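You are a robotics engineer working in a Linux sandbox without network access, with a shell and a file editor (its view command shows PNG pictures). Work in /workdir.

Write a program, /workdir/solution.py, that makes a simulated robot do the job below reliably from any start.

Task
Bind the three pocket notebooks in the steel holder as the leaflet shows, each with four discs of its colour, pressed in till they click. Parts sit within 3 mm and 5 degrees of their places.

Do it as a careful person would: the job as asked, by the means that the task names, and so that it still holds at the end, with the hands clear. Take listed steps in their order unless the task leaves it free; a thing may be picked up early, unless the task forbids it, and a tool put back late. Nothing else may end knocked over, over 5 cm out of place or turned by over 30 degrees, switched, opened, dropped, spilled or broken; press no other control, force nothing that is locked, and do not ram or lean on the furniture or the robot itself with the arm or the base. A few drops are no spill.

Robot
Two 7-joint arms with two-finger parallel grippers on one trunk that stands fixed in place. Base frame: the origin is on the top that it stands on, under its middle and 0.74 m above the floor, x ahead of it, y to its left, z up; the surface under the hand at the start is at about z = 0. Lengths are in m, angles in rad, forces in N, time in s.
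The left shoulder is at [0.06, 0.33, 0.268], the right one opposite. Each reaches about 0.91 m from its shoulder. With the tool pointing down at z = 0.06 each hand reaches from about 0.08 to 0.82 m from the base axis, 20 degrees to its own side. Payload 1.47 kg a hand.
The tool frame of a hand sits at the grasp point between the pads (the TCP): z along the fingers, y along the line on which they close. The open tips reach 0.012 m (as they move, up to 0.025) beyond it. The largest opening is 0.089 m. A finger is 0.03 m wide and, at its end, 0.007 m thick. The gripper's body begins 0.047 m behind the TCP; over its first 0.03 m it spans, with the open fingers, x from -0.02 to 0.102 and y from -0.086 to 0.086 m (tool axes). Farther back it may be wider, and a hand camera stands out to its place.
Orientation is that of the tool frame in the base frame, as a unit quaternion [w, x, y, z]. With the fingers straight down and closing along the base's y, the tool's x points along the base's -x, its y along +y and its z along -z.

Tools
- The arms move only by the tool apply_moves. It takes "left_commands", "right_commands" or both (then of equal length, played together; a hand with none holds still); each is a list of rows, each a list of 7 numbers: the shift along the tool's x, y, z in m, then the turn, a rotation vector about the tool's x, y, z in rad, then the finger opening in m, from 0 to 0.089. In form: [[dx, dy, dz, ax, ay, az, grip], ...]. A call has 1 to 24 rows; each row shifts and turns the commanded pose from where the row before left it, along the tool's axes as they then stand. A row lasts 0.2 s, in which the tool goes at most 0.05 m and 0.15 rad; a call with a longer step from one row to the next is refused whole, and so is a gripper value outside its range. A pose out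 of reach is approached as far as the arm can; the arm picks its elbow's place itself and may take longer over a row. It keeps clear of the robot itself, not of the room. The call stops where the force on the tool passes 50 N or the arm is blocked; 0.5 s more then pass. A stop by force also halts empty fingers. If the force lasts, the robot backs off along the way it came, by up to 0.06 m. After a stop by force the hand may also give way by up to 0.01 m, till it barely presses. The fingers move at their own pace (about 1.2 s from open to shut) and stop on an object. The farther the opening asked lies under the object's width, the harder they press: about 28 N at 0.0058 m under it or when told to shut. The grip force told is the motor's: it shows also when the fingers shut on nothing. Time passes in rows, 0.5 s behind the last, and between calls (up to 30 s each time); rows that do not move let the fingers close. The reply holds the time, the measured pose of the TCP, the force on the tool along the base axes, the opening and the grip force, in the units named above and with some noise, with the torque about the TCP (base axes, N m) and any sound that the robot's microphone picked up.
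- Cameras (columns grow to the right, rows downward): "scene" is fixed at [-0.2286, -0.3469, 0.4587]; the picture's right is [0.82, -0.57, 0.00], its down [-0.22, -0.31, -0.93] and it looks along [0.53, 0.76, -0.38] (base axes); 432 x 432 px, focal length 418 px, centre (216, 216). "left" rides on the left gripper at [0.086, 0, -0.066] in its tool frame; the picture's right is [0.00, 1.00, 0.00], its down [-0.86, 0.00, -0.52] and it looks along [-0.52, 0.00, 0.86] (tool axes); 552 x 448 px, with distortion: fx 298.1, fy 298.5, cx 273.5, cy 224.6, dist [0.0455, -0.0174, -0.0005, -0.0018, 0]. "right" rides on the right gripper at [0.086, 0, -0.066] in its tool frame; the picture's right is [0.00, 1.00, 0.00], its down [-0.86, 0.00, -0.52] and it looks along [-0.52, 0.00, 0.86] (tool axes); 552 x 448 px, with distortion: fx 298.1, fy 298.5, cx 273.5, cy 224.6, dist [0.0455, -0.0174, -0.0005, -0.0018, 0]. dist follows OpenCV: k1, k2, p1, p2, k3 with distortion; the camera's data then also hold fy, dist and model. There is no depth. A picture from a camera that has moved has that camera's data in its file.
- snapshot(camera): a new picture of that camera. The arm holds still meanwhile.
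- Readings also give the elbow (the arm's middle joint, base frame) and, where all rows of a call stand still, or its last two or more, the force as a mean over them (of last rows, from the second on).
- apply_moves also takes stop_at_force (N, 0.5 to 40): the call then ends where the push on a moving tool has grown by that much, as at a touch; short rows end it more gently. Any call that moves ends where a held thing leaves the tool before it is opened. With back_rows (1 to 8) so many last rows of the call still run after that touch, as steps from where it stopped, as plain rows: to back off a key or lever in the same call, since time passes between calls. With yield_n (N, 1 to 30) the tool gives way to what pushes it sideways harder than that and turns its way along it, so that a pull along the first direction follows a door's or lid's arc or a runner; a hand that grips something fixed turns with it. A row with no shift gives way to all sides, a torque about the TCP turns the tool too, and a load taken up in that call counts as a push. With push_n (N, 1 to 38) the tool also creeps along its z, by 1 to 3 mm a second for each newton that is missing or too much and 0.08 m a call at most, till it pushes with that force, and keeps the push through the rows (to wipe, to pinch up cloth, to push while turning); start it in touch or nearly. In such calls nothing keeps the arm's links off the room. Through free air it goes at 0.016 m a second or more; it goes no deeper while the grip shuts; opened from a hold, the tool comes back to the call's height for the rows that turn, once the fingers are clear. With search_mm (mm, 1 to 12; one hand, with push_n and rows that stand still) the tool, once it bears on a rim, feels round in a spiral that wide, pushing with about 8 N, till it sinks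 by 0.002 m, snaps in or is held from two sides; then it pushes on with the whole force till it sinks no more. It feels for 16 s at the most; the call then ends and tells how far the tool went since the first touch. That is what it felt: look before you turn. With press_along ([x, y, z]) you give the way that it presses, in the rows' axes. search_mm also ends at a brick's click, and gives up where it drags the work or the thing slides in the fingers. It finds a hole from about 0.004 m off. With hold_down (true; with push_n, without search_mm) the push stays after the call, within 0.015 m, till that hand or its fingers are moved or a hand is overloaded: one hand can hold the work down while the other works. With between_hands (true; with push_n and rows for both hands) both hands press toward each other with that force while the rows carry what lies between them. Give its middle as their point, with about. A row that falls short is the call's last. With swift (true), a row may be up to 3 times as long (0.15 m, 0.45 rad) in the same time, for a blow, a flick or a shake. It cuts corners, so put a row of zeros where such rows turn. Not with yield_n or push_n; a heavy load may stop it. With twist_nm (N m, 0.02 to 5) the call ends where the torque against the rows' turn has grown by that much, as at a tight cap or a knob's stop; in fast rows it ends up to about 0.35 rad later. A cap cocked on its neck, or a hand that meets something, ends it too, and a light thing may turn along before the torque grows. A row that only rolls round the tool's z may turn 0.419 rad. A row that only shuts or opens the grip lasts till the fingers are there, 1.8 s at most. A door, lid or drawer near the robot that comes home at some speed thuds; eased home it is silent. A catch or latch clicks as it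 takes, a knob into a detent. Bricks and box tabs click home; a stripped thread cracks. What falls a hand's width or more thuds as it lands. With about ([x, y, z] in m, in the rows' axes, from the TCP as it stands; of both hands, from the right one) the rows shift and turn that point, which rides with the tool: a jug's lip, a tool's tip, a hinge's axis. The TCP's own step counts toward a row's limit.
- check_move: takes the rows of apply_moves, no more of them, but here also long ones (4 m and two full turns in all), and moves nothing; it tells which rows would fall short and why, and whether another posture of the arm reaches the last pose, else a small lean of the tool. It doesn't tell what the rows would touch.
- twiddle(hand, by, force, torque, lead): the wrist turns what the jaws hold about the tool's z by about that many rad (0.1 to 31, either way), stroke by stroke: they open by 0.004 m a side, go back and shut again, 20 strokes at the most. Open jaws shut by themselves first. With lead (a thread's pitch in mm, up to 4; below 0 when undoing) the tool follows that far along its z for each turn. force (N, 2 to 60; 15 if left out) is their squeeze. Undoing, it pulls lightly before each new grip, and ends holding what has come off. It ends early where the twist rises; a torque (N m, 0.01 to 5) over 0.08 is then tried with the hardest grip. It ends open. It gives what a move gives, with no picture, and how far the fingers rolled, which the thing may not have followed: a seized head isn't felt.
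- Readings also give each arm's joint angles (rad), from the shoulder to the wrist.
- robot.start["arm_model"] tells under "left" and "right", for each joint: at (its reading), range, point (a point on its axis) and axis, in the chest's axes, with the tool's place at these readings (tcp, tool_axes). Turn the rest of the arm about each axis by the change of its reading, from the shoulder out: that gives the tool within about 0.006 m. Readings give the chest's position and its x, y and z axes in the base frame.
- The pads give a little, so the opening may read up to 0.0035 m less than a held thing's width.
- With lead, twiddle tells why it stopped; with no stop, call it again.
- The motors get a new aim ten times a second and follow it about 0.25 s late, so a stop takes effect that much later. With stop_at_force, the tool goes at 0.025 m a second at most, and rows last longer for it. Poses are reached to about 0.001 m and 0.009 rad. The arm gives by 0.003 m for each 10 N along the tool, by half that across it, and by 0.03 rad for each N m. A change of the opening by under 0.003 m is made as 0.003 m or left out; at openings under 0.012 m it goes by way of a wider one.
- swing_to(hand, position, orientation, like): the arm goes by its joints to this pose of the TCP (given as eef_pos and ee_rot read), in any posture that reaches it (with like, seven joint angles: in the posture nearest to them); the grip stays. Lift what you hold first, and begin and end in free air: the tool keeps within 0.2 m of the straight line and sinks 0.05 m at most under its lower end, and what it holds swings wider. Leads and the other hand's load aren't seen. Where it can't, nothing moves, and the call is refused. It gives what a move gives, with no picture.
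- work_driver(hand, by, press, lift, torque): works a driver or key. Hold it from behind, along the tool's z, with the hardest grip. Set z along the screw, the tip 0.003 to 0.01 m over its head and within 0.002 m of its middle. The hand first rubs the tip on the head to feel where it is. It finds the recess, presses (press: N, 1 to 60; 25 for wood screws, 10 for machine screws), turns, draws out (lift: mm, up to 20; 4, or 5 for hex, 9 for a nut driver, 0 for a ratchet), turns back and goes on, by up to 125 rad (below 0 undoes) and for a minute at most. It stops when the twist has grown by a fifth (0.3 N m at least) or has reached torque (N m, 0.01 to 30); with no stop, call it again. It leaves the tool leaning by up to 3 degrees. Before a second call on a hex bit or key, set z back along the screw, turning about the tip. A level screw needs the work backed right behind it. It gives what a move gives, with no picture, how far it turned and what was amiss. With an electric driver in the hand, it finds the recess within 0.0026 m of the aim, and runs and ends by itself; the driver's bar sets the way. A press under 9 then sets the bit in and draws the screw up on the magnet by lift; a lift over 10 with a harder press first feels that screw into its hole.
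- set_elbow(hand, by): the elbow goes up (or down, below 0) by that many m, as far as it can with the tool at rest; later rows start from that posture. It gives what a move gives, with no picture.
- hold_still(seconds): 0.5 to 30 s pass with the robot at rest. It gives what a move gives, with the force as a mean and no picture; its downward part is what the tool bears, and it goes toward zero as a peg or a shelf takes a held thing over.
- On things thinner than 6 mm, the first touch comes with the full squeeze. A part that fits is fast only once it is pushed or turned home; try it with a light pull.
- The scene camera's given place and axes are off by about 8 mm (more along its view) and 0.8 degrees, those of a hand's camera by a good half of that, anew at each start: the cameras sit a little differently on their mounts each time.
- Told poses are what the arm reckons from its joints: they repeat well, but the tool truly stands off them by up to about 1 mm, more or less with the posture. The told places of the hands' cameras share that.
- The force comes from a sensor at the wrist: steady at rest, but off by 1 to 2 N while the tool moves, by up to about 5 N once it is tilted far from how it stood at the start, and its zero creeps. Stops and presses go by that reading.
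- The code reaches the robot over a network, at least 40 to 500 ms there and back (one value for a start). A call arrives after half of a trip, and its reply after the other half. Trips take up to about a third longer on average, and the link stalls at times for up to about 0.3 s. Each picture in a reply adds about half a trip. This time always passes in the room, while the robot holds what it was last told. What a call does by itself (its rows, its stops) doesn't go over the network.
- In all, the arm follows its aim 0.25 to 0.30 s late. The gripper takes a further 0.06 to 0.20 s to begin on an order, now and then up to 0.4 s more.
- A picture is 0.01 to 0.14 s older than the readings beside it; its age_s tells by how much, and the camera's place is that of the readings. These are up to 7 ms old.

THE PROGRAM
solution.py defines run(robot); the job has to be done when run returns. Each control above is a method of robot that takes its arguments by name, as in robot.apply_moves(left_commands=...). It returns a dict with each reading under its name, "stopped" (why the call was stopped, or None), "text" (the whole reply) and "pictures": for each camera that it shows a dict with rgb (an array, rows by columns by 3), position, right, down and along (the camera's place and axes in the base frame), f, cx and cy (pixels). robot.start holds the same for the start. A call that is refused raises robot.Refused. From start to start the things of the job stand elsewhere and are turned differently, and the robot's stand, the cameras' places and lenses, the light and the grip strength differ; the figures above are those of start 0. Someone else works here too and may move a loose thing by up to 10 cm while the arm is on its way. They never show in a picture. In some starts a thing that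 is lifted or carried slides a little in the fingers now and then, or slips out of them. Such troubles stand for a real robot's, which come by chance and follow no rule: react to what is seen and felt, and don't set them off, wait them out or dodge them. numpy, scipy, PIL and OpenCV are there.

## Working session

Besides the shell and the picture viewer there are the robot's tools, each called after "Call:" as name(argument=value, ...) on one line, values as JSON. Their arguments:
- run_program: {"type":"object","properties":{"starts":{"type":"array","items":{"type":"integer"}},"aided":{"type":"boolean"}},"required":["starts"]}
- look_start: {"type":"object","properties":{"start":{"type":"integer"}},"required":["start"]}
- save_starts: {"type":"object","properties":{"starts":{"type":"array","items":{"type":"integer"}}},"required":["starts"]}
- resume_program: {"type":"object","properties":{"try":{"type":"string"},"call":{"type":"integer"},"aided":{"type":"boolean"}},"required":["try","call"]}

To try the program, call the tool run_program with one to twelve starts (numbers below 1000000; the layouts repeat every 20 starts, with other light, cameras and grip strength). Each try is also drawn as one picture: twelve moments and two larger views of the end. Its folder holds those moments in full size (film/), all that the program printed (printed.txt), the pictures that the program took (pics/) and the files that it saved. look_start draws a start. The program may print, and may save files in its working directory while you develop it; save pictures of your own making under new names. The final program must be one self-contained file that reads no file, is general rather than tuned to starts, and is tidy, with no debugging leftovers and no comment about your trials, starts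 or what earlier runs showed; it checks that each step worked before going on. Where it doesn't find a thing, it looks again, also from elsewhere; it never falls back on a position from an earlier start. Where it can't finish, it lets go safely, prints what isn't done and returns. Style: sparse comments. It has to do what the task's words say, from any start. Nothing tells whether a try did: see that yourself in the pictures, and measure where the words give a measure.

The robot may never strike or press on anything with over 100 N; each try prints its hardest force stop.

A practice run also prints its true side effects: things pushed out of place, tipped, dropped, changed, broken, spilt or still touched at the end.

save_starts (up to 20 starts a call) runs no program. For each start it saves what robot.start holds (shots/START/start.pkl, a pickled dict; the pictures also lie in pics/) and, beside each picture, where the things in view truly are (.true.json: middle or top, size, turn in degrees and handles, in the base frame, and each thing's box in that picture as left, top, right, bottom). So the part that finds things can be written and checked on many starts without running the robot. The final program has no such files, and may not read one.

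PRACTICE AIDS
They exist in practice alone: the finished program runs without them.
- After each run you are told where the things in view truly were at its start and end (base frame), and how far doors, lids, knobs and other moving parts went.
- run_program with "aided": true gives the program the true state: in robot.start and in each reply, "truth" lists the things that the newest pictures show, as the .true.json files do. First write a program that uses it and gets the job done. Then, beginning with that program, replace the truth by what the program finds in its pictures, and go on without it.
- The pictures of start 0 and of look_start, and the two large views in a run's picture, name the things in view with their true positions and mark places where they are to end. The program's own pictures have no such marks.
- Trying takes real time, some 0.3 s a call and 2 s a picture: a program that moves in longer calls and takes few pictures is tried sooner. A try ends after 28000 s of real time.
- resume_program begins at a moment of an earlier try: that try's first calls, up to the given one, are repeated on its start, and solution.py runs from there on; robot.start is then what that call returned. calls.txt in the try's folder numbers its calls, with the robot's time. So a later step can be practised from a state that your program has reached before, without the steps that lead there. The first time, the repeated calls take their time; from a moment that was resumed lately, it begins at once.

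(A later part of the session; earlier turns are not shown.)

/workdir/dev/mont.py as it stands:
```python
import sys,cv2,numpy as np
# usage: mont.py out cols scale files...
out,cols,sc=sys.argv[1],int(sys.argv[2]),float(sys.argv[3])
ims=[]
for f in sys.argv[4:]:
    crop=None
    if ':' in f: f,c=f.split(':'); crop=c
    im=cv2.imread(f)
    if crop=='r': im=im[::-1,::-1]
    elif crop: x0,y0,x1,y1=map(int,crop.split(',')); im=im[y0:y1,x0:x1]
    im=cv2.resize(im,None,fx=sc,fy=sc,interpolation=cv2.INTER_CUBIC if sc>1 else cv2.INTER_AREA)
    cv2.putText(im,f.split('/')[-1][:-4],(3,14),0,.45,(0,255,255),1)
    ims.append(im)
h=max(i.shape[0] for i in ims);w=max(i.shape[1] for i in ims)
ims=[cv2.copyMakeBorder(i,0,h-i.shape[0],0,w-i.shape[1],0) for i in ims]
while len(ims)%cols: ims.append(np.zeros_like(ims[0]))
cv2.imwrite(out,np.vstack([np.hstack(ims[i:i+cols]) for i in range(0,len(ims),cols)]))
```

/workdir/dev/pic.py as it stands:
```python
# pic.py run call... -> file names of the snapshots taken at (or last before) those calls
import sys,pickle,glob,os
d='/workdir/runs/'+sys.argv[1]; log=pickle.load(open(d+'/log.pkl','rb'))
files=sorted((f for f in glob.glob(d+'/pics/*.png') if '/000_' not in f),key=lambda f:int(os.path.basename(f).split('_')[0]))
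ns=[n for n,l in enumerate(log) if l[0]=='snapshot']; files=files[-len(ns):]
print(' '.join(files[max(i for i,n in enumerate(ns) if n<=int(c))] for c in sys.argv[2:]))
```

Call:
run_program(starts=[33,34,35,36,38,20,21,22,25,27,28,29], aided=true)

```text
start 33: the program ran to its end; ended at 467 s after 354 calls; force stops 0; side effects: none; picture: runs/020_start33/film.png
truly, at the start (base frame, m): pocket notebook middle [0.32, 0.541, 0.049], turned -72.0 degrees; pocket notebook middle [0.382, 0.561, 0.049], turned -72.0 degrees; pocket notebook middle [0.258, 0.522, 0.049], turned -72.0 degrees; binding disc middle [0.282, 0.197, 0.026], turned -90.0 degrees; binding disc middle [0.283, 0.083, 0.026], turned -90.0 degrees; binding disc middle [0.344, 0.121, 0.026], turned -90.0 degrees; binding disc middle [0.406, 0.159, 0.026], turned -90.0 degrees; binding disc middle [0.282, 0.121, 0.026], turned -90.0 degrees; binding disc middle [0.344, 0.197, 0.026], turned -90.0 degrees; binding disc middle [0.345, 0.083, 0.026], turned -90.0 degrees; binding disc middle [0.406, 0.197, 0.026], turned -90.0 degrees; binding disc middle [0.282, 0.159, 0.026], turned -90.0 degrees; binding disc middle [0.344, 0.159, 0.026], turned -90.0 degrees; binding disc middle [0.406, 0.121, 0.026], turned -90.0 degrees; binding disc middle [0.407, 0.083, 0.026], turned -90.0 degrees; thumb nut middle [0.407, -0.06, 0.017], turned 90.0 degrees
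truly, at the end (base frame, m): pocket notebook middle [0.272, 0.324, 0.045], turned -90.0 degrees; pocket notebook middle [0.337, 0.324, 0.045], turned -90.0 degrees; pocket notebook middle [0.402, 0.324, 0.045], turned -90.0 degrees; binding disc middle [0.272, 0.312, 0.088], turned -90.0 degrees; binding disc middle [0.272, 0.337, 0.088], turned -90.0 degrees; binding disc middle [0.272, 0.286, 0.088], turned -90.0 degrees; binding disc middle [0.272, 0.362, 0.088], turned 90.0 degrees; binding disc middle [0.337, 0.337, 0.088], turned -90.0 degrees; binding disc middle [0.337, 0.286, 0.088], turned -90.0 degrees; binding disc middle [0.337, 0.312, 0.088], turned -90.0 degrees; binding disc middle [0.337, 0.362, 0.088], turned 90.0 degrees; binding disc middle [0.402, 0.312, 0.088], turned -90.0 degrees; binding disc middle [0.402, 0.286, 0.088], turned -90.0 degrees; binding disc middle [0.402, 0.362, 0.088], turned 90.0 degrees; binding disc middle [0.402, 0.337, 0.088], turned 90.0 degrees; short punch pin middle [0.402, -0.307, 0.03], turned -90.0 degrees
all three notebooks are bound

start 34: the program ran to its end; ended at 540 s after 366 calls; force stops 0; side effects: none; picture: runs/020_start34/film.png
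truly, at the start (base frame, m): pocket notebook middle [0.302, 0.514, 0.049], turned -102.0 degrees; pocket notebook middle [0.366, 0.5, 0.049], turned -102.0 degrees; pocket notebook middle [0.239, 0.528, 0.049], turned -102.0 degrees; binding disc middle [0.255, 0.162, 0.026], turned -88.0 degrees; binding disc middle [0.259, 0.048, 0.026], turned -88.0 degrees; binding disc middle [0.32, 0.089, 0.026], turned -88.0 degrees; binding disc middle [0.38, 0.129, 0.026], turned -88.0 degrees; binding disc middle [0.258, 0.086, 0.026], turned -88.0 degrees; binding disc middle [0.316, 0.165, 0.026], turned -88.0 degrees; binding disc middle [0.321, 0.051, 0.026], turned -88.0 degrees; binding disc middle [0.378, 0.167, 0.026], turned -88.0 degrees; binding disc middle [0.256, 0.124, 0.026], turned -88.0 degrees; binding disc middle [0.318, 0.127, 0.026], turned -88.0 degrees; binding disc middle [0.382, 0.091, 0.026], turned -88.0 degrees; binding disc middle [0.383, 0.053, 0.026], turned -88.0 degrees; thumb nut middle [0.357, -0.06, 0.017], turned 90.0 degrees
truly, at the end (base frame, m): pocket notebook middle [0.222, 0.325, 0.045], turned -90.0 degrees; pocket notebook middle [0.287, 0.326, 0.045], turned -90.0 degrees; pocket notebook middle [0.352, 0.325, 0.045], turned -90.0 degrees; binding disc middle [0.222, 0.337, 0.088], turned -90.0 degrees; binding disc middle [0.222, 0.312, 0.088], turned -90.0 degrees; binding disc middle [0.222, 0.287, 0.088], turned -90.0 degrees; binding disc middle [0.222, 0.363, 0.088], turned 90.0 degrees; binding disc middle [0.287, 0.338, 0.088], turned -90.0 degrees; binding disc middle [0.287, 0.288, 0.088], turned -90.0 degrees; binding disc middle [0.287, 0.313, 0.088], turned -90.0 degrees; binding disc middle [0.287,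 0.364, 0.088], turned 90.0 degrees; binding disc middle [0.352, 0.313, 0.088], turned -90.0 degrees; binding disc middle [0.352, 0.287, 0.088], turned -90.0 degrees; binding disc middle [0.352, 0.364, 0.088], turned 90.0 degrees; binding disc middle [0.352, 0.338, 0.088], turned 90.0 degrees; short punch pin middle [0.352, -0.307, 0.03], turned -90.0 degrees
all three notebooks are bound

start 35: the program ran to its end; ended at 569 s after 358 calls; force stops 0; side effects: none; picture: runs/020_start35/film.png
truly, at the start (base frame, m): pocket notebook middle [0.289, 0.246, 0.049], turned -87.0 degrees; pocket notebook middle [0.354, 0.249, 0.049], turned -87.0 degrees; pocket notebook middle [0.224, 0.243, 0.049], turned -87.0 degrees; binding disc middle [0.262, -0.078, 0.026], turned -117.0 degrees; binding disc middle [0.211, -0.18, 0.026], turned -117.0 degrees; binding disc middle [0.283, -0.174, 0.026], turned -117.0 degrees; binding disc middle [0.356, -0.168, 0.026], turned -117.0 degrees; binding disc middle [0.228, -0.146, 0.026], turned -117.0 degrees; binding disc middle [0.318, -0.106, 0.026], turned -117.0 degrees; binding disc middle [0.266, -0.208, 0.026], turned -117.0 degrees; binding disc middle [0.373, -0.134, 0.026], turned -117.0 degrees; binding disc middle [0.245, -0.112, 0.026], turned -117.0 degrees; binding disc middle [0.3, -0.14, 0.026], turned -117.0 degrees; binding disc middle [0.339, -0.202, 0.026], turned -117.0 degrees; binding disc middle [0.322, -0.236, 0.026], turned -117.0 degrees; leaflet middle [0.581, 0.146, 0.133], turned -99.0 degrees
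truly, at the end (base frame, m): pocket notebook middle [0.222, 0.074, 0.045], turned -90.0 degrees; pocket notebook middle [0.287, 0.074, 0.045], turned -90.0 degrees; pocket notebook middle [0.352, 0.075, 0.045], turned -90.0 degrees; binding disc middle [0.222, 0.036, 0.088], turned -90.0 degrees; binding disc middle [0.222, 0.062, 0.088], turned -90.0 degrees; binding disc middle [0.222, 0.087, 0.088], turned -90.0 degrees; binding disc middle [0.222, 0.112, 0.088], turned -90.0 degrees; binding disc middle [0.287, 0.062, 0.088], turned -90.0 degrees; binding disc middle [0.287, 0.036, 0.088], turned -90.0 degrees; binding disc middle [0.287, 0.087, 0.088], turned -90.0 degrees; binding disc middle [0.287, 0.113, 0.088], turned -89.0 degrees; binding disc middle [0.352, 0.036, 0.088], turned 90.0 degrees; binding disc middle [0.352, 0.062, 0.088], turned -90.0 degrees; binding disc middle [0.352, 0.087, 0.088], turned -90.0 degrees; binding disc middle [0.352, 0.113, 0.088], turned -90.0 degrees; short punch pin middle [0.352, -0.449, 0.03], turned -90.0 degrees
all three notebooks are bound

start 36: the program ran to its end; ended at 589 s after 347 calls; force stops 0; side effects: none; picture: runs/020_start36/film.png
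truly, at the start (base frame, m): pocket notebook middle [0.261, 0.5, 0.049], turned -72.0 degrees; pocket notebook middle [0.323, 0.52, 0.049], turned -72.0 degrees; binding disc middle [0.28, -0.026, 0.026], turned -76.0 degrees; binding disc middle [0.331, 0.026, 0.026], turned -76.0 degrees; binding disc middle [0.382, 0.077, 0.026], turned -76.0 degrees; binding disc middle [0.271, 0.011, 0.026], turned -76.0 degrees; binding disc middle [0.313, 0.1, 0.026], turned -76.0 degrees; binding disc middle [0.34, -0.011, 0.026], turned -76.0 degrees; binding disc middle [0.373, 0.114, 0.026], turned -76.0 degrees; binding disc middle [0.262, 0.048, 0.026], turned -76.0 degrees; binding disc middle [0.322, 0.063, 0.026], turned -76.0 degrees; binding disc middle [0.391, 0.04, 0.026], turned -76.0 degrees; binding disc middle [0.4, 0.003, 0.026], turned -76.0 degrees; disc rack middle [0.325, 0.044, 0.01], turned -76.0 degrees; thumb nut middle [0.407, -0.11, 0.017], turned 90.0 degrees; urethane buffer middle [0.347, -0.11, 0.02], turned -90.0 degrees
truly, at the end (base frame, m): pocket notebook middle [0.272, 0.274, 0.045], turned -90.0 degrees; pocket notebook middle [0.337, 0.274, 0.045], turned -90.0 degrees; pocket notebook middle [0.402, 0.276, 0.045], turned -90.0 degrees; binding disc middle [0.272, 0.312, 0.088], turned -90.0 degrees; binding disc middle [0.272, 0.287, 0.088], turned 90.0 degrees; binding disc middle [0.272, 0.262, 0.088], turned -90.0 degrees; binding disc middle [0.272, 0.236, 0.088], turned -90.0 degrees; binding disc middle [0.337, 0.287, 0.088], turned -90.0 degrees; binding disc middle [0.337, 0.236, 0.088], turned -90.0 degrees; binding disc middle [0.337, 0.262, 0.088], turned -90.0 degrees; binding disc middle [0.337, 0.312, 0.088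], turned -90.0 degrees; binding disc middle [0.402, 0.314, 0.088], turned -90.0 degrees; binding disc middle [0.402, 0.237, 0.088], turned -90.0 degrees; binding disc middle [0.402, 0.263, 0.088], turned -90.0 degrees; binding disc middle [0.402, 0.288, 0.088], turned -90.0 degrees; short punch pin middle [0.402, -0.357, 0.03], turned -90.0 degrees
all three notebooks are bound

start 38: the program ran to its end; ended at 643 s after 393 calls; force stops 0; side effects: none; picture: runs/020_start38/film.png
truly, at the start (base frame, m): pocket notebook middle [0.237, 0.292, 0.049], turned -115.0 degrees; pocket notebook middle [0.296, 0.265, 0.049], turned -115.0 degrees; pocket notebook middle [0.178, 0.32, 0.049], turned -115.0 degrees; binding disc middle [0.106, -0.073, 0.026], turned -82.0 degrees; binding disc middle [0.178, -0.14, 0.026], turned -82.0 degrees; binding disc middle [0.234, -0.094, 0.026], turned -82.0 degrees; binding disc middle [0.116, -0.148, 0.026], turned -82.0 degrees; binding disc middle [0.168, -0.065, 0.026], turned -82.0 degrees; binding disc middle [0.229, -0.057, 0.026], turned -82.0 degrees; binding disc middle [0.111, -0.111, 0.026], turned -82.0 degrees; binding disc middle [0.173, -0.103, 0.026], turned -82.0 degrees; binding disc middle [0.239, -0.132, 0.026], turned -82.0 degrees; binding disc middle [0.244, -0.17, 0.026], turned -82.0 degrees; thumb nut middle [0.357, -0.31, 0.017], turned 90.0 degrees; urethane buffer middle [0.297, -0.31, 0.02], turned -90.0 degrees; thumb nut middle [0.357, -0.37, 0.017], turned 90.0 degrees
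truly, at the end (base frame, m): pocket notebook middle [0.222, 0.075, 0.045], turned -90.0 degrees; pocket notebook middle [0.287, 0.074, 0.045], turned -90.0 degrees; pocket notebook middle [0.352, 0.074, 0.045], turned -90.0 degrees; binding disc middle [0.222, 0.088, 0.088], turned -90.0 degrees; binding disc middle [0.222, 0.113, 0.088], turned -90.0 degrees; binding disc middle [0.222, 0.062, 0.088], turned -90.0 degrees; binding disc middle [0.222, 0.037, 0.088], turned -90.0 degrees; binding disc middle [0.287, 0.113, 0.088], turned -90.0 degrees; binding disc middle [0.287, 0.062, 0.088], turned -90.0 degrees; binding disc middle [0.287, 0.087, 0.088], turned -90.0 degrees; binding disc middle [0.287, 0.036, 0.088], turned -90.0 degrees; binding disc middle [0.352, 0.113, 0.088], turned -90.0 degrees; binding disc middle [0.352, 0.062, 0.088], turned -90.0 degrees; binding disc middle [0.352, 0.036, 0.088], turned 90.0 degrees; binding disc middle [0.352, 0.087, 0.088], turned -90.0 degrees; short punch pin middle [0.352, -0.449, 0.03], turned -90.0 degrees
slid red [ 0.3  0.8 -2.3] 0.059
book high red 0.0242
no click -0.001 [ 0.0007 -0.0006] [('bind', [0.354, 0.035, 0.087], 90.0, 7)]
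all three notebooks are bound

start 20: the program ran to its end; ended at 109 s after 83 calls; force stops 0; side effects: none; picture: runs/020_start20/film.png
truly, at the start (base frame, m): pocket notebook middle [0.219, 0.567, 0.049], turned -68.0 degrees; pocket notebook middle [0.279, 0.591, 0.049], turned -68.0 degrees; binding disc middle [0.174, 0.129, 0.026], turned -64.0 degrees; binding disc middle [0.224, 0.026, 0.026], turned -64.0 degrees; binding disc middle [0.263, 0.087, 0.026], turned -64.0 degrees; binding disc middle [0.302, 0.148, 0.026], turned -64.0 degrees; binding disc middle [0.207, 0.06, 0.026], turned -64.0 degrees; binding disc middle [0.23, 0.156, 0.026], turned -64.0 degrees; binding disc middle [0.279, 0.053, 0.026], turned -64.0 degrees; binding disc middle [0.286, 0.182, 0.026], turned -64.0 degrees; binding disc middle [0.191, 0.095, 0.026], turned -64.0 degrees; binding disc middle [0.247, 0.121, 0.026], turned -64.0 degrees; binding disc middle [0.319, 0.114, 0.026], turned -64.0 degrees; binding disc middle [0.335, 0.08, 0.026], turned -64.0 degrees; thumb nut middle [0.307, -0.06, 0.017], turned 90.0 degrees; disc rack middle [0.254, 0.104, 0.01], turned -64.0 degrees
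truly, at the end (base frame, m): pocket notebook middle [0.219, 0.567, 0.049], turned -68.0 degrees; pocket notebook middle [0.279, 0.591, 0.049], turned -68.0 degrees; pocket notebook middle [0.158, 0.543, 0.049], turned -68.0 degrees; binding disc middle [0.174, 0.129, 0.026], turned -64.0 degrees; binding disc middle [0.224, 0.026, 0.026], turned -64.0 degrees; binding disc middle [0.263, 0.087, 0.026], turned -64.0 degrees; binding disc middle [0.302, 0.148, 0.026], turned -64.0 degrees; binding disc middle [0.207, 0.06, 0.026], turned -64.0 degrees; binding disc middle [0.23, 0.156, 0.026], turned -64.0 degrees; binding disc middle [0.279, 0.053, 0.026], turned -64.0 degrees; binding disc middle [0.286, 0.182, 0.026], turned -64.0 degrees; binding disc middle [0.191, 0.095, 0.026], turned -64.0 degrees; binding disc middle [0.247, 0.121, 0.026], turned -64.0 degrees; binding disc middle [0.319, 0.114, 0.026], turned -64.0 degrees; binding disc middle [0.335, 0.08, 0.026], turned -64.0 degrees; short punch pin middle [0.302, -0.307, 0.03], turned -90.0 degrees
setback: the red notebook is not where it was
setback: the red notebook is not where it was
setback: the red notebook is not where it was
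setback: the red notebook is not where it was
setback: the red notebook is not where it was
setback: the red notebook is not where it was
stopped: the red notebook is not where it was
not done: red notebook, yellow notebook, blue notebook, red disc 1, red disc 2, red disc 3, red disc 4, yellow disc 1, yellow disc 2, yellow disc 3, yellow disc 4, blue disc 1, blue disc 2, blue disc 3, blue disc 4

start 21: the program ran to its end; ended at 510 s after 366 calls; force stops 0; side effects: none; picture: runs/020_start21/film.png
truly, at the start (base frame, m): pocket notebook middle [0.335, 0.575, 0.049], turned -62.0 degrees; pocket notebook middle [0.393, 0.606, 0.049], turned -62.0 degrees; pocket notebook middle [0.278, 0.545, 0.049], turned -62.0 degrees; binding disc middle [0.316, 0.223, 0.026], turned -106.0 degrees; binding disc middle [0.286, 0.113, 0.026], turned -106.0 degrees; binding disc middle [0.356, 0.133, 0.026], turned -106.0 degrees; binding disc middle [0.425, 0.153, 0.026], turned -106.0 degrees; binding disc middle [0.296, 0.15, 0.026], turned -106.0 degrees; binding disc middle [0.376, 0.206, 0.026], turned -106.0 degrees; binding disc middle [0.345, 0.096, 0.026], turned -106.0 degrees; binding disc middle [0.436, 0.189, 0.026], turned -106.0 degrees; binding disc middle [0.306, 0.186, 0.026], turned -106.0 degrees; binding disc middle [0.366, 0.17, 0.026], turned -106.0 degrees; binding disc middle [0.415, 0.116, 0.026], turned -106.0 degrees; binding disc middle [0.405, 0.08, 0.026], turned -106.0 degrees; thumb nut middle [0.407, -0.01, 0.017], turned 90.0 degrees
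truly, at the end (base frame, m): pocket notebook middle [0.272, 0.375, 0.045], turned -90.0 degrees; pocket notebook middle [0.337, 0.374, 0.045], turned -90.0 degrees; pocket notebook middle [0.402, 0.374, 0.045], turned -90.0 degrees; binding disc middle [0.272, 0.362, 0.088], turned -90.0 degrees; binding disc middle [0.272, 0.387, 0.088], turned -90.0 degrees; binding disc middle [0.272, 0.336, 0.088], turned -90.0 degrees; binding disc middle [0.272, 0.413, 0.088], turned -90.0 degrees; binding disc middle [0.337, 0.387, 0.088], turned -90.0 degrees; binding disc middle [0.337, 0.336, 0.088], turned -90.0 degrees; binding disc middle [0.337, 0.362, 0.088], turned -90.0 degrees; binding disc middle [0.337, 0.412, 0.088], turned -90.0 degrees; binding disc middle [0.402, 0.362, 0.088], turned -90.0 degrees; binding disc middle [0.402, 0.336, 0.088], turned -90.0 degrees; binding disc middle [0.402, 0.412, 0.088], turned 90.0 degrees; binding disc middle [0.402, 0.387, 0.088], turned -90.0 degrees; short punch pin middle [0.402, -0.257, 0.03], turned -90.0 degrees
slid yellow [-0.4 -0.3 -5.4] -0.012
all three notebooks are bound

start 22: the program ran to its end; ended at 511 s after 350 calls; force stops 0; side effects: none; picture: runs/020_start22/film.png
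truly, at the start (base frame, m): pocket notebook middle [0.271, 0.533, 0.049], turned -72.0 degrees; pocket notebook middle [0.333, 0.553, 0.049], turned -72.0 degrees; pocket notebook middle [0.209, 0.513, 0.049], turned -72.0 degrees; binding disc middle [0.207, 0.168, 0.026], turned -83.0 degrees; binding disc middle [0.222, 0.055, 0.026], turned -83.0 degrees; binding disc middle [0.279, 0.1, 0.026], turned -83.0 degrees; binding disc middle [0.335, 0.146, 0.026], turned -83.0 degrees; binding disc middle [0.217, 0.092, 0.026], turned -83.0 degrees; binding disc middle [0.269, 0.176, 0.026], turned -83.0 degrees; binding disc middle [0.283, 0.063, 0.026], turned -83.0 degrees; binding disc middle [0.33, 0.183, 0.026], turned -83.0 degrees; binding disc middle [0.212, 0.13, 0.026], turned -83.0 degrees; binding disc middle [0.274, 0.138, 0.026], turned -83.0 degrees; binding disc middle [0.34, 0.108, 0.026], turned -83.0 degrees; binding disc middle [0.345, 0.07, 0.026], turned -83.0 degrees; leaflet middle [0.606, 0.257, 0.133], turned -106.0 degrees
truly, at the end (base frame, m): pocket notebook middle [0.272, 0.326, 0.045], turned -90.0 degrees; pocket notebook middle [0.337, 0.325, 0.045], turned -90.0 degrees; pocket notebook middle [0.402, 0.325, 0.045], turned -90.0 degrees; binding disc middle [0.272, 0.364, 0.088], turned -90.0 degrees; binding disc middle [0.272, 0.338, 0.088], turned -90.0 degrees; binding disc middle [0.272, 0.313, 0.088], turned -90.0 degrees; binding disc middle [0.272, 0.288, 0.088], turned -90.0 degrees; binding disc middle [0.337, 0.363, 0.088], turned -90.0 degrees; binding disc middle [0.337, 0.338, 0.088], turned -90.0 degrees; binding disc middle [0.337, 0.312, 0.088], turned -90.0 degrees; binding disc middle [0.337, 0.287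, 0.088], turned -90.0 degrees; binding disc middle [0.402, 0.363, 0.088], turned -90.0 degrees; binding disc middle [0.402, 0.338, 0.088], turned -90.0 degrees; binding disc middle [0.402, 0.287, 0.088], turned -90.0 degrees; binding disc middle [0.402, 0.312, 0.088], turned -90.0 degrees; short punch pin middle [0.402, -0.307, 0.03], turned -90.0 degrees
all three notebooks are bound

start 25: the program ran to its end; ended at 529 s after 377 calls; force stops 0; side effects: none; picture: runs/020_start25/film.png
truly, at the start (base frame, m): pocket notebook middle [0.295, 0.265, 0.049], turned -74.0 degrees; pocket notebook middle [0.357, 0.283, 0.049], turned -74.0 degrees; pocket notebook middle [0.232, 0.247, 0.049], turned -74.0 degrees; binding disc middle [0.128, -0.041, 0.026], turned -92.0 degrees; binding disc middle [0.123, -0.155, 0.026], turned -92.0 degrees; binding disc middle [0.187, -0.12, 0.026], turned -92.0 degrees; binding disc middle [0.25, -0.084, 0.026], turned -92.0 degrees; binding disc middle [0.125, -0.117, 0.026], turned -92.0 degrees; binding disc middle [0.19, -0.044, 0.026], turned -92.0 degrees; binding disc middle [0.185, -0.158, 0.026], turned -92.0 degrees; binding disc middle [0.252, -0.046, 0.026], turned -92.0 degrees; binding disc middle [0.126, -0.079, 0.026], turned -92.0 degrees; binding disc middle [0.188, -0.082, 0.026], turned -92.0 degrees; binding disc middle [0.249, -0.122, 0.026], turned -92.0 degrees; binding disc middle [0.247, -0.16, 0.026], turned -92.0 degrees; thumb nut middle [0.357, -0.31, 0.017], turned 90.0 degrees
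truly, at the end (base frame, m): pocket notebook middle [0.222, 0.074, 0.045], turned -90.0 degrees; pocket notebook middle [0.287, 0.074, 0.045], turned -90.0 degrees; pocket notebook middle [0.352, 0.075, 0.045], turned -90.0 degrees; binding disc middle [0.222, 0.087, 0.088], turned -90.0 degrees; binding disc middle [0.222, 0.112, 0.088], turned -90.0 degrees; binding disc middle [0.222, 0.062, 0.088], turned -90.0 degrees; binding disc middle [0.222, 0.036, 0.088], turned -90.0 degrees; binding disc middle [0.287, 0.087, 0.088], turned -89.0 degrees; binding disc middle [0.287, 0.062, 0.088], turned -89.0 degrees; binding disc middle [0.287, 0.113, 0.088], turned -90.0 degrees; binding disc middle [0.287, 0.036, 0.088], turned -90.0 degrees; binding disc middle [0.352, 0.113, 0.088], turned -90.0 degrees; binding disc middle [0.352, 0.062, 0.088], turned -90.0 degrees; binding disc middle [0.352, 0.037, 0.088], turned 90.0 degrees; binding disc middle [0.352, 0.088, 0.088], turned -90.0 degrees; short punch pin middle [0.352, -0.449, 0.03], turned -90.0 degrees
setback: the left hand lost its part
all three notebooks are bound

start 27: the program ran to its end; ended at 437 s after 349 calls; force stops 0; side effects: none; picture: runs/020_start27/film.png
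truly, at the start (base frame, m): pocket notebook middle [0.368, 0.549, 0.049], turned -83.0 degrees; pocket notebook middle [0.432, 0.557, 0.049], turned -83.0 degrees; pocket notebook middle [0.303, 0.541, 0.049], turned -83.0 degrees; binding disc middle [0.197, 0.188, 0.026], turned -106.0 degrees; binding disc middle [0.166, 0.078, 0.026], turned -106.0 degrees; binding disc middle [0.236, 0.098, 0.026], turned -106.0 degrees; binding disc middle [0.306, 0.118, 0.026], turned -106.0 degrees; binding disc middle [0.176, 0.115, 0.026], turned -106.0 degrees; binding disc middle [0.256, 0.171, 0.026], turned -106.0 degrees; binding disc middle [0.226, 0.061, 0.026], turned -106.0 degrees; binding disc middle [0.316, 0.154, 0.026], turned -106.0 degrees; binding disc middle [0.186, 0.151, 0.026], turned -106.0 degrees; binding disc middle [0.246, 0.135, 0.026], turned -106.0 degrees; binding disc middle [0.296, 0.081, 0.026], turned -106.0 degrees; binding disc middle [0.285, 0.045, 0.026], turned -106.0 degrees; notebook rack middle [0.368, 0.549, 0.013], turned -83.0 degrees
truly, at the end (base frame, m): pocket notebook middle [0.272, 0.324, 0.045], turned -90.0 degrees; pocket notebook middle [0.337, 0.325, 0.045], turned -90.0 degrees; pocket notebook middle [0.401, 0.324, 0.045], turned -90.0 degrees; binding disc middle [0.272, 0.363, 0.088], turned -89.0 degrees; binding disc middle [0.272, 0.337, 0.088], turned -90.0 degrees; binding disc middle [0.272, 0.312, 0.088], turned 90.0 degrees; binding disc middle [0.272, 0.286, 0.088], turned -90.0 degrees; binding disc middle [0.337, 0.363, 0.088], turned -90.0 degrees; binding disc middle [0.337, 0.337, 0.088], turned -89.0 degrees; binding disc middle [0.337, 0.312, 0.088], turned -90.0 degrees; binding disc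 middle [0.337, 0.287, 0.088], turned -90.0 degrees; binding disc middle [0.401, 0.363, 0.088], turned -90.0 degrees; binding disc middle [0.401, 0.337, 0.088], turned -90.0 degrees; binding disc middle [0.401, 0.286, 0.088], turned -90.0 degrees; binding disc middle [0.401, 0.312, 0.088], turned -90.0 degrees; short punch pin middle [0.402, -0.307, 0.03], turned -90.0 degrees
all three notebooks are bound

start 28: the program ran to its end; ended at 469 s after 347 calls; force stops 0; side effects: none; picture: runs/020_start28/film.png
truly, at the start (base frame, m): pocket notebook middle [0.333, 0.469, 0.049], turned -103.0 degrees; pocket notebook middle [0.396, 0.455, 0.049], turned -103.0 degrees; pocket notebook middle [0.27, 0.483, 0.049], turned -103.0 degrees; binding disc middle [0.22, 0.103, 0.026], turned -83.0 degrees; binding disc middle [0.233, -0.01, 0.026], turned -83.0 degrees; binding disc middle [0.29, 0.035, 0.026], turned -83.0 degrees; binding disc middle [0.347, 0.08, 0.026], turned -83.0 degrees; binding disc middle [0.229, 0.027, 0.026], turned -83.0 degrees; binding disc middle [0.281, 0.11, 0.026], turned -83.0 degrees; binding disc middle [0.295, -0.003, 0.026], turned -83.0 degrees; binding disc middle [0.343, 0.117, 0.026], turned -83.0 degrees; binding disc middle [0.224, 0.065, 0.026], turned -83.0 degrees; binding disc middle [0.286, 0.072, 0.026], turned -83.0 degrees; binding disc middle [0.352, 0.042, 0.026], turned -83.0 degrees; binding disc middle [0.356, 0.004, 0.026], turned -83.0 degrees; notebook rack middle [0.333, 0.469, 0.013], turned -103.0 degrees
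truly, at the end (base frame, m): pocket notebook middle [0.272, 0.274, 0.045], turned -90.0 degrees; pocket notebook middle [0.337, 0.274, 0.045], turned -90.0 degrees; pocket notebook middle [0.402, 0.274, 0.045], turned -90.0 degrees; binding disc middle [0.272, 0.312, 0.088], turned -90.0 degrees; binding disc middle [0.272, 0.287, 0.088], turned 90.0 degrees; binding disc middle [0.272, 0.262, 0.088], turned -90.0 degrees; binding disc middle [0.272, 0.236, 0.088], turned -90.0 degrees; binding disc middle [0.337, 0.312, 0.088], turned -90.0 degrees; binding disc middle [0.337, 0.287, 0.088], turned -90.0 degrees; binding disc middle [0.337, 0.262, 0.088], turned -90.0 degrees; binding disc middle [0.337, 0.236, 0.088], turned -90.0 degrees; binding disc middle [0.402, 0.312, 0.088], turned -90.0 degrees; binding disc middle [0.402, 0.262, 0.088], turned -90.0 degrees; binding disc middle [0.402, 0.236, 0.088], turned -90.0 degrees; binding disc middle [0.402, 0.287, 0.088], turned -90.0 degrees; short punch pin middle [0.402, -0.357, 0.03], turned -90.0 degrees
slid blue [-0.2  0.9 -4. ] 0.011
all three notebooks are bound

start 29: the program ran to its end; ended at 460 s after 349 calls; force stops 0; side effects: none; picture: runs/020_start29/film.png
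truly, at the start (base frame, m): pocket notebook middle [0.165, 0.58, 0.049], turned -86.0 degrees; pocket notebook middle [0.1, 0.576, 0.049], turned -86.0 degrees; binding disc middle [0.116, 0.197, 0.026], turned -71.0 degrees; binding disc middle [0.2, 0.145, 0.026], turned -71.0 degrees; binding disc middle [0.246, 0.202, 0.026], turned -71.0 degrees; binding disc middle [0.141, 0.125, 0.026], turned -71.0 degrees; binding disc middle [0.212, 0.11, 0.026], turned -71.0 degrees; binding disc middle [0.233, 0.238, 0.026], turned -71.0 degrees; binding disc middle [0.187, 0.181, 0.026], turned -71.0 degrees; binding disc middle [0.258, 0.166, 0.026], turned -71.0 degrees; binding disc middle [0.271, 0.13, 0.026], turned -71.0 degrees; thumb nut middle [0.357, -0.01, 0.017], turned 90.0 degrees; urethane buffer middle [0.297, -0.01, 0.02], turned -90.0 degrees; thumb nut middle [0.357, -0.07, 0.017], turned 90.0 degrees; urethane buffer middle [0.297, -0.07, 0.02], turned -90.0 degrees; peg board middle [0.297, -0.04, 0.011], turned -90.0 degrees
truly, at the end (base frame, m): pocket notebook middle [0.222, 0.374, 0.045], turned -90.0 degrees; pocket notebook middle [0.286, 0.374, 0.045], turned -90.0 degrees; pocket notebook middle [0.351, 0.375, 0.045], turned -90.0 degrees; binding disc middle [0.222, 0.413, 0.088], turned 90.0 degrees; binding disc middle [0.222, 0.336, 0.088], turned 90.0 degrees; binding disc middle [0.222, 0.387, 0.088], turned -90.0 degrees; binding disc middle [0.222, 0.362, 0.088], turned -90.0 degrees; binding disc middle [0.286, 0.387, 0.088], turned -90.0 degrees; binding disc middle [0.286, 0.413, 0.088], turned 90.0 degrees; binding disc middle [0.286, 0.336, 0.088], turned -90.0 degrees; binding disc middle [0.286, 0.362, 0.088],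 turned -90.0 degrees; binding disc middle [0.351, 0.413, 0.088], turned 90.0 degrees; binding disc middle [0.351, 0.387, 0.088], turned 90.0 degrees; binding disc middle [0.351, 0.362, 0.088], turned -90.0 degrees; binding disc middle [0.351, 0.337, 0.088], turned -90.0 degrees; short punch pin middle [0.352, -0.257, 0.03], turned -90.0 degrees
all three notebooks are bound
```

```bash
cd /workdir/dev; grep "^    " ../runs/020_start20/trace.txt | cut -c1-220 | head -20; grep -B14 -A12 "no click" ../runs/020_start38/trace.txt | cut -c1-200;  grep -B4 -A14 "slid red" ../runs/020_start38/trace.txt | cut -c1-200; grep -B1 "^    racked\|^    votes" ../runs/020_start20/trace.txt | grep snap | head -3
```

```text
    fingers 0.9137931034482759 [-0.0008  0.0001 -0.0072 -0.0022  0.0014  0.0057]
    fingers 0.8275862068965517 [ 0.0003 -0.003  -0.0062  0.0027  0.0015 -0.0021]
    find_holder [0.236  0.3259] 0.9291666666666667
    find_tray [0.2521 0.1047] 0.88405246
    tray [0.2547 0.1029] 0.9703557 rybryrbybbry
    books [array([0.2789, 0.592 ])]
    books [array([0.2789, 0.592 ]), array([0.1602, 0.5438]), array([0.2205, 0.5678])]
    votes [1. 0. 0. 0. 1. 0. 0. 0. 1.]
    BOOK red left 1.7148581567719297 3.1860035338837602 -0.0406999614577649 0.9000000000000002
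    calibrated left 0.9261744966442953 [-0.0009 -0.0003 -0.0072 -0.0082 -0.0005  0.0054] [0.2372 0.3246 0.    ] -0.001126151736476973
    racked [-0.002  -0.0007  0.    ] -0.0009811008005360389 [nan, np.float32(0.99962074), np.float32(0.0)] 1.0
    books [array([0.2197, 0.5664]), array([0.28  , 0.5904]), array([0.1594, 0.5424])]
    votes [1. 0. 0. 0. 1. 0. 0. 0. 1.]
    BOOK red left 1.6357189361216842 2.9360095486295483 -0.0406999614577649 0.9000000000000002
    racked [-0.0007  0.0004  0.    ] 0.0009022111815285005 [nan, np.float32(0.991471), np.float32(0.0)] 1.0
    books [array([0.2196, 0.5662]), array([0.2801, 0.5903]), array([0.1593, 0.5423])]
    votes [1. 0. 0. 0. 1. 0. 0. 0. 1.]
    BOOK red left 1.635568585134553 2.936020932868983 -0.0406999614577649 0.9000000000000002
    racked [-0.0007  0.0006  0.    ] -0.0006158355743851596 [nan, np.float32(0.99926394), np.float32(0.0)] 1.0
    books [array([0.2196, 0.5661]), array([0.2801, 0.5901]), array([0.1593, 0.5421])]
  #305 check_move every row is in reach
  #306 apply l t500 3  [0.351, 0.0372, 0.1411] F [0.0, -0.5, 0.8] op 0.0049 26.4  
  #307 snapshot left
    in hand [0.3513 0.0373 0.1158] [('bind', [0.353, 0.037, 0.116], 90.0, 6)]
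    book [ 0.0005 -0.0016  0.    ] 0.9714285714285714
  #308 apply l t501 1  [0.3514, 0.0352, 0.133] F [0.2, -0.2, 0.8] op 0.0049 27.0  
  #309 apply l t506 19 {'stop_at_force': 3} [0.352, 0.0354, 0.1131] F [-0.3, 0.1, 2.3] op 0.0049 25.9  {'stopped': 'stopped in row 19 (left hand): touch'}
  #310 apply l t507 2  [0.3519, 0.0355, 0.1128] F [0.1, -0.1, 4.0] op 0.0049 26.1  
  #311 apply l t509 2  [0.3525, 0.0353, 0.1122] F [0.1, 0.9, 8.3] op 0.0049 26.7  
  #312 apply l t510 3  [0.3525, 0.0355, 0.1121] F [0.4, 0.8, 10.6] op 0.0049 26.5  
  #313 apply l t512 2  [0.3527, 0.0355, 0.112] F [0.4, 0.7, 13.5] op 0.0049 26.2  
  #314 apply l t513 3  [0.3525, 0.0353, 0.1119] F [1.1, 2.2, 17.1] op 0.0049 26.5  
  #315 apply l t515 3  [0.3523, 0.0353, 0.1118] F [1.3, 2.6, 20.4] op 0.0049 26.1  
    pushed -0.0009994772175601768 [1.3, 2.6, 20.4]
no click -0.001 [ 0.0007 -0.0006] [('bind', [0.354, 0.035, 0.087], 90.0, 7)]
  #316 apply l t516 2  [0.3513, 0.0361, 0.1328] F [0.2, -0.2, 0.8] op 0.0049 26.5  
  #317 apply l t517 1  [0.3481, 0.0358, 0.1323] F [0.0, -0.5, 0.3] op 0.0049 26.1  
  #318 apply l t522 19 {'stop_at_force': 3} [0.3485, 0.0359, 0.1129] F [-0.1, -0.1, 1.6] op 0.0049 27.1  {'stopped': 'stopped in row 19 (left hand): touch'}
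  #319 apply l t523 2  [0.3489, 0.0356, 0.1126] F [-0.4, 0.5, 4.5] op 0.0049 26.5  
  #320 apply l t524 2  [0.3493, 0.0358, 0.1126] F [-0.6, 1.0, 8.3] op 0.0049 26.2  
  #321 apply l t526 2  [0.3498, 0.0356, 0.1126] F [0.1, 3.2, 12.1] op 0.0049 26.1  {'heard': 'snap'}
    pushed -0.00019947721756016779 [0.1, 3.2, 12.1]
  #322 apply l t527 1  [0.3506, 0.0358, 0.1135] F [0.3, 1.3, 3.4] op 0.0049 26.4  
  #323 apply l t529 2  [0.3501, 0.0355, 0.113] F [0.2, -0.4, 1.0] op 0.0179 0.0  
  #324 apply l t530 4  [0.3498, 0.0358, 0.1531] F [-0.2, -0.3, 0.8] op 0.0179 0.1  
  #325 snapshot left
    after [0.0024 0.0001 0.    ] 0.5395428 [('bind', [0.352, 0.036, 0.088], 90.0, 6)]
  #29 check_move every row is in reach
  #30 apply l t54 5  [0.2225, 0.0811, 0.1294] F [0.1, 0.0, -0.2] op 0.0106 27.8  
  #31 snapshot left
    in hand [ 0.0003  0.0008 -0.0023] [ 0.0589 -0.     -0.    ] 0.6444444444444445 [0.2226 0.0741 0.1   ] [('pock', [0.223, 0.075, 0.1], -90.0, 0)]
slid red [ 0.3  0.8 -2.3] 0.059
    holder [-0.0001 -0.0003  0.    ] -0.001941945960180701 0.9130434782608695
  #32 apply l t56 2  [0.2223, 0.0801, 0.1166] F [0.1, 0.0, -0.4] op 0.0106 28.2  
  #33 apply l t59 22 {'stop_at_force': 3} [0.2223, 0.0801, 0.101] F [0.1, -0.1, 0.1] op 0.0106 27.9  {'stopped': 'stopped in row 10 (left hand): touch'}
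  #34 apply l t60 2  [0.2224, 0.0799, 0.1007] F [-1.3, 1.5, 4.0] op 0.0106 27.5  
book high red 0.0242
  #35 apply l t61 1  [0.222, 0.0805, 0.1067] F [0.0, -0.1, -0.8] op 0.0106 27.8  
  #36 apply l t62 2  [0.2226, 0.0841, 0.1165] F [-0.1, -0.1, -0.5] op 0.0106 27.9  
  #37 apply l t65 22 {'stop_at_force': 3} [0.2219, 0.0848, 0.102] F [-0.5, 0.3, -0.4] op 0.0106 28.0  {'stopped': 'stopped in row 9 (left hand): touch'}
  #38 apply l t66 2  [0.2219, 0.0842, 0.1005] F [-1.1, 0.1, -0.2] op 0.0106 27.8  
  #39 apply l t68 2  [0.222, 0.0841, 0.0976] F [-0.4, 0.1, -0.2] op 0.0106 28.1  
  #40 apply l t69 2  [0.2219, 0.0842, 0.096] F [-0.4, 1.6, 1.2] op 0.0106 28.2  
  #41 apply l t70 2  [0.222, 0.0844, 0.0934] F [-0.5, 0.6, -0.1] op 0.0106 28.2  
  #42 apply l t72 2  [0.2224, 0.0843, 0.0924] F [-2.0, 1.4, 0.3] op 0.0106 27.7  
  #43 apply l t73 2  [0.2224, 0.0844, 0.0893] F [-2.7, 1.1, -0.1] op 0.011 27.7  
  #17 snapshot left
  #26 snapshot left
  #32 snapshot left
```

```bash
cd /workdir/dev; python3 mont.py /workdir/tmp/m.png 2 1 $(python3 pic.py 020_start20 17 26) $(python3 pic.py 020_start38 31 307); sed -n '/#43 apply/,/standing/p' ../runs/020_start38/trace.txt | cut -c1-150;  grep -h "in hand.*pock" ../runs/019*/trace.txt ../runs/020*/trace.txt | cut -c12-200
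```

```text
  #43 apply l t73 2  [0.2224, 0.0844, 0.0893] F [-2.7, 1.1, -0.1] op 0.011 27.7  
  #44 apply l t74 2  [0.2222, 0.0843, 0.0874] F [-2.5, 1.1, 0.1] op 0.011 28.2  
  #45 apply l t76 2  [0.2223, 0.0844, 0.0856] F [-1.7, 1.6, 0.4] op 0.011 28.1  
  #46 apply l t77 2  [0.2223, 0.0844, 0.0834] F [-2.7, 1.9, 0.5] op 0.011 28.1  
  #47 apply l t78 2  [0.2223, 0.0844, 0.0811] F [-2.5, 1.3, 0.6] op 0.011 28.0  
  #48 apply l t80 2  [0.2223, 0.0844, 0.0794] F [-2.7, 1.7, 0.7] op 0.011 28.3  
  #49 apply l t81 2  [0.2224, 0.0844, 0.0774] F [-3.5, 1.7, 0.6] op 0.011 28.6  
  #50 apply l t82 2  [0.2223, 0.0837, 0.0765] F [-4.4, 2.1, 7.4] op 0.011 27.9  
  #51 apply l t84 1  [0.2227, 0.0836, 0.0778] F [-2.3, 1.3, -1.2] op 0.011 28.0  
  #52 apply l t85 2  [0.2234, 0.0831, 0.079] F [-0.3, -0.2, 0.2] op 0.0281 0.1  
  #53 apply l t87 4  [0.2232, 0.0828, 0.1258] F [0.2, -0.2, -0.2] op 0.0281 0.1  
  #54 snapshot left
    standing [-0.0005 -0.0002 -0.0002] [ 0.011   0.     -0.0004] 0.9571428571428572
 [ 0.0002  0.0001 -0.0001] [0.0044 0.     0.    ] 0.8536585365853658 [0.2718 0.2752 0.1001] [('pock', [0.272, 0.275, 0.1], -90.0, 0)]
 [ 0.0002  0.0016 -0.0012] [ 0.0229 -0.      0.    ] 0.7105263157894737 [0.3371 0.2748 0.0997] [('pock', [0.337, 0.275, 0.1], -90.0, 0)]
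 [-0.0003  0.0006 -0.0009] [ 0.0112 -0.      0.    ] 0.7804878048780488 [0.4024 0.2751 0.0999] [('pock', [0.402, 0.275, 0.1], -90.0, 0)]
 [ 0.0002  0.0013 -0.0007] [ 0.0155 -0.      0.    ] 0.775 [0.2713 0.3253 0.0999] [('pock', [0.272, 0.325, 0.1], -90.0, 0)]
 [-0.0005  0.0003 -0.0002] [ 0.0062 -0.      0.    ] 0.8717948717948718 [0.3367 0.3258 0.1   ] [('pock', [0.336, 0.325, 0.1], -90.0, 0)]
 [ 0.0002  0.0001 -0.    ] [ 0.0006 -0.      0.    ] 0.825 [0.4021 0.3261 0.0995] [('pock', [0.403, 0.326, 0.1], -90.0, 0)]
 [ 0.0002 -0.0001  0.0003] [ 0.0142  0.     -0.    ] 0.8695652173913043 [0.2219 0.3253 0.0997] [('pock', [0.222, 0.326, 0.1], -90.0, 0)]
 [ 0.0006  0.0007 -0.0004] [ 0.0103 -0.      0.    ] 0.8717948717948718 [0.2867 0.3249 0.1   ] [('pock', [0.287, 0.325, 0.1], -90.0, 0)]
 [ 0.0002 -0.0003 -0.0009] [-0.0015  0.     -0.    ] 0.9111111111111111 [0.352  0.3258 0.0998] [('pock', [0.352, 0.326, 0.1], -90.0, 0)]
 [-0.0003 -0.0007 -0.0002] [-0.0141  0.      0.    ] 0.9090909090909091 [0.2227 0.0751 0.0995] [('pock', [0.222, 0.074, 0.1], -90.0, 0)]
 [0.     0.0002 0.    ] [ 0.0056 -0.      0.    ] 0.5333333333333333 [0.2869 0.0752 0.0997] [('pock', [0.288, 0.076, 0.1], -90.0, 0)]
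 [-0.      0.0002  0.001 ] [-0.0007 -0.     -0.    ] 0.8181818181818182 [0.3517 0.0743 0.0996] [('pock', [0.351, 0.074, 0.1], -90.0, 0)]
 [0.0004 0.0002 0.0004] [-0.0021  0.     -0.    ] 0.896551724137931 [ 0.222  -0.0253  0.1005] [('pock', [0.222, -0.025, 0.1], -90.0, 0)]
 [0.0003 0.0001 0.0001] [-0.0051  0.     -0.    ] 0.8275862068965517 [ 0.2867 -0.0254  0.1003] [('pock', [0.287, -0.025, 0.101], -90.0, 0)]
 [-0.0003  0.0006  0.0008] [-0.0009  0.      0.    ] 0.9310344827586207 [ 0.3514 -0.0257  0.1004] [('pock', [0.351, -0.025, 0.101], -90.0, 0)]
 [0.0005 0.0005 0.0004] [-0.0014  0.     -0.    ] 0.8055555555555556 [0.2218 0.0741 0.1   ] [('pock', [0.223, 0.074, 0.1], -90.0, 0)]
 [0.0005 0.0001 0.0004] [-0.0051 -0.     -0.    ] 0.8333333333333334 [0.2861 0.0747 0.1001] [('pock', [0.287, 0.075, 0.1], -90.0, 0)]
 [0.0003 0.     0.0004] [-0.0053 -0.      0.    ] 0.9444444444444444 [0.3515 0.0749 0.0999] [('pock', [0.352, 0.074, 0.1], -90.0, 0)]
 [-0.0005  0.0005  0.0007] [-0.0056  0.     -0.    ] 0.75 [0.2713 0.3758 0.1004] [('pock', [0.271, 0.376, 0.1], -90.0, 0)]
 [-0.0004 -0.0003 -0.0054] [-0.012  0.     0.   ] 0.8918918918918919 [0.337  0.3751 0.1001] [('pock', [0.336, 0.375, 0.095], -90.0, 0)]
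 [-0.0004 -0.      0.0004] [-0.0039  0.      0.    ] 0.6818181818181818 [0.4016 0.3751 0.1   ] [('pock', [0.401, 0.375, 0.1], -90.0, 0)]
 [-0.0004 -0.     -0.0002] [-0.0024 -0.      0.    ] 0.8235294117647058 [0.2719 0.326  0.1002] [('pock', [0.271, 0.326, 0.1], -90.0, 0)]
 [-0.0003 -0.0006 -0.0005] [-0.0077  0.     -0.    ] 0.8857142857142857 [0.3367 0.3254 0.1   ] [('pock', [0.336, 0.325, 0.1], -90.0, 0)]
 [-0.0002 -0.0011 -0.0008] [-0.0158  0.     -0.    ] 0.9411764705882353 [0.4027 0.3254 0.0999] [('pock', [0.402, 0.325, 0.1], -90.0, 0)]
 [0.0007 0.0003 0.0004] [-0.0045 -0.      0.    ] 0.9666666666666667 [0.2223 0.0745 0.0998] [('pock', [0.223, 0.074, 0.1], -90.0, 0)]
 [0.0006 0.0007 0.0005] [-0.0024  0.      0.    ] 0.9333333333333333 [0.288  0.0749 0.0998] [('pock', [0.288, 0.075, 0.1], -90.0, 0)]
 [ 0.0004 -0.0024  0.0008] [-0.0042  0.      0.    ] 0.6774193548387096 [0.351  0.0762 0.0999] [('pock', [0.351, 0.076, 0.1], -90.0, 0)]
 [ 0.0003  0.0004 -0.    ] [ 0.0065 -0.      0.    ] 0.6666666666666666 [0.271  0.3247 0.1   ] [('pock', [0.272, 0.325, 0.1], -90.0, 0)]
 [ 0.0007  0.0016 -0.0007] [0.0326 0.     0.    ] 0.6666666666666666 [0.3364 0.3243 0.0999] [('pock', [0.337, 0.325, 0.1], -90.0, 0)]
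 [ 0.0005 -0.0001 -0.0002] [ 0.0018  0.     -0.    ] 0.6666666666666666 [0.4016 0.325  0.1001] [('pock', [0.402, 0.326, 0.1], -90.0, 0)]
 [ 0.0006  0.0012 -0.0004] [ 0.0121  0.     -0.    ] 0.625 [0.2709 0.2747 0.1004] [('pock', [0.272, 0.275, 0.101], -90.0, 0)]
 [-0.0003  0.0013 -0.0005] [ 0.0134 -0.      0.    ] 0.725 [0.3361 0.2741 0.0997] [('pock', [0.337, 0.275, 0.1], -91.0, 0)]
 [-0.0002  0.0009 -0.004 ] [ 0.0106 -0.     -0.    ] 0.6590909090909091 [0.4014 0.2739 0.1002] [('pock', [0.403, 0.275, 0.096], -90.0, 0)]
 [-0.0003  0.0006 -0.0002] [0.0064 0.     0.    ] 0.7878787878787878 [0.2209 0.3749 0.0996] [('pock', [0.221, 0.376, 0.1], -90.0, 0)]
 [-0.0011  0.0007 -0.0006] [ 0.0092 -0.      0.    ] 0.8709677419354839 [0.2865 0.3748 0.1001] [('pock', [0.286, 0.375, 0.1], -90.0, 0)]
 [-0.0006  0.0017 -0.0009] [ 0.0181  0.     -0.    ] 0.7352941176470589 [0.3518 0.3751 0.0997] [('pock', [0.351, 0.376, 0.1], -90.0, 0)]
 [-0.0003  0.0002  0.0002] [ 0.0001 -0.      0.    ] 0.9411764705882353 [0.2718 0.3251 0.0997] [('pock', [0.272, 0.325, 0.1], -90.0, 0)]
 [0.0005 0.0005 0.0006] [ 0.0038 -0.     -0.    ] 0.8529411764705882 [0.3369 0.3241 0.0997] [('pock', [0.338, 0.324, 0.1], -90.0, 0)]
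 [-0.0001 -0.0002 -0.0004] [-0.0023  0.     -0.    ] 0.8611111111111112 [0.4021 0.3249 0.0998] [('pock', [0.402, 0.325, 0.1], -90.0, 0)]
 [ 0.0008 -0.0006  0.0005] [ 0.0188  0.     -0.    ] 0.9565217391304348 [0.2229 0.3261 0.1002] [('pock', [0.223, 0.325, 0.1], -90.0, 0)]
 [-0.0005  0.0002  0.0003] [0.0104 0.     0.    ] 0.875 [0.2874 0.3267 0.1004] [('pock', [0.287, 0.326, 0.101], -90.0, 0)]
 [ 0.001   0.0002 -0.0002] [ 0.0127 -0.     -0.    ] 0.9285714285714286 [0.3527 0.3262 0.1004] [('pock', [0.353, 0.325, 0.1], -90.0, 0)]
 [-0.      0.0005  0.0007] [-0.0051 -0.     -0.    ] 0.95 [0.2227 0.0748 0.1001] [('pock', [0.222, 0.075, 0.1], -90.0, 0)]
 [-0.0001  0.0001  0.0005] [-0.0075 -0.     -0.    ] 0.782608695652174 [0.2876 0.0751 0.1   ] [('pock', [0.287, 0.075, 0.1], -90.0, 0)]
 [ 0.0002 -0.     -0.    ] [ 0.0055  0.     -0.    ] 0.8275862068965517 [0.3514 0.0752 0.1005] [('pock', [0.352, 0.075, 0.1], -90.0, 0)]
 [ 0.0003  0.0005 -0.0009] [ 0.0203 -0.     -0.    ] 0.7142857142857143 [0.2713 0.276  0.1003] [('pock', [0.272, 0.275, 0.1], -90.0, 0)]
 [ 0.      0.0016 -0.0011] [ 0.0258 -0.     -0.    ] 0.7368421052631579 [0.3362 0.2753 0.1003] [('pock', [0.337, 0.275, 0.101], -90.0, 0)]
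 [ 0.0002 -0.0001 -0.0013] [-0.0003  0.     -0.    ] 0.7948717948717948 [0.402  0.2749 0.1001] [('pock', [0.402, 0.275, 0.1], -90.0, 0)]
 [ 0.0003  0.0008 -0.0023] [ 0.0589 -0.     -0.    ] 0.6444444444444445 [0.2226 0.0741 0.1   ] [('pock', [0.223, 0.075, 0.1], -90.0, 0)]
 [ 0.0004 -0.0009 -0.0007] [-0.0089 -0.     -0.    ] 1.0 [0.2864 0.075  0.0997] [('pock', [0.288, 0.074, 0.1], -90.0, 0)]
 [ 0.0005 -0.     -0.0008] [ 0.0039 -0.      0.    ] 0.8695652173913043 [0.3512 0.0754 0.1001] [('pock', [0.352, 0.077, 0.1], -90.0, 0)]
```

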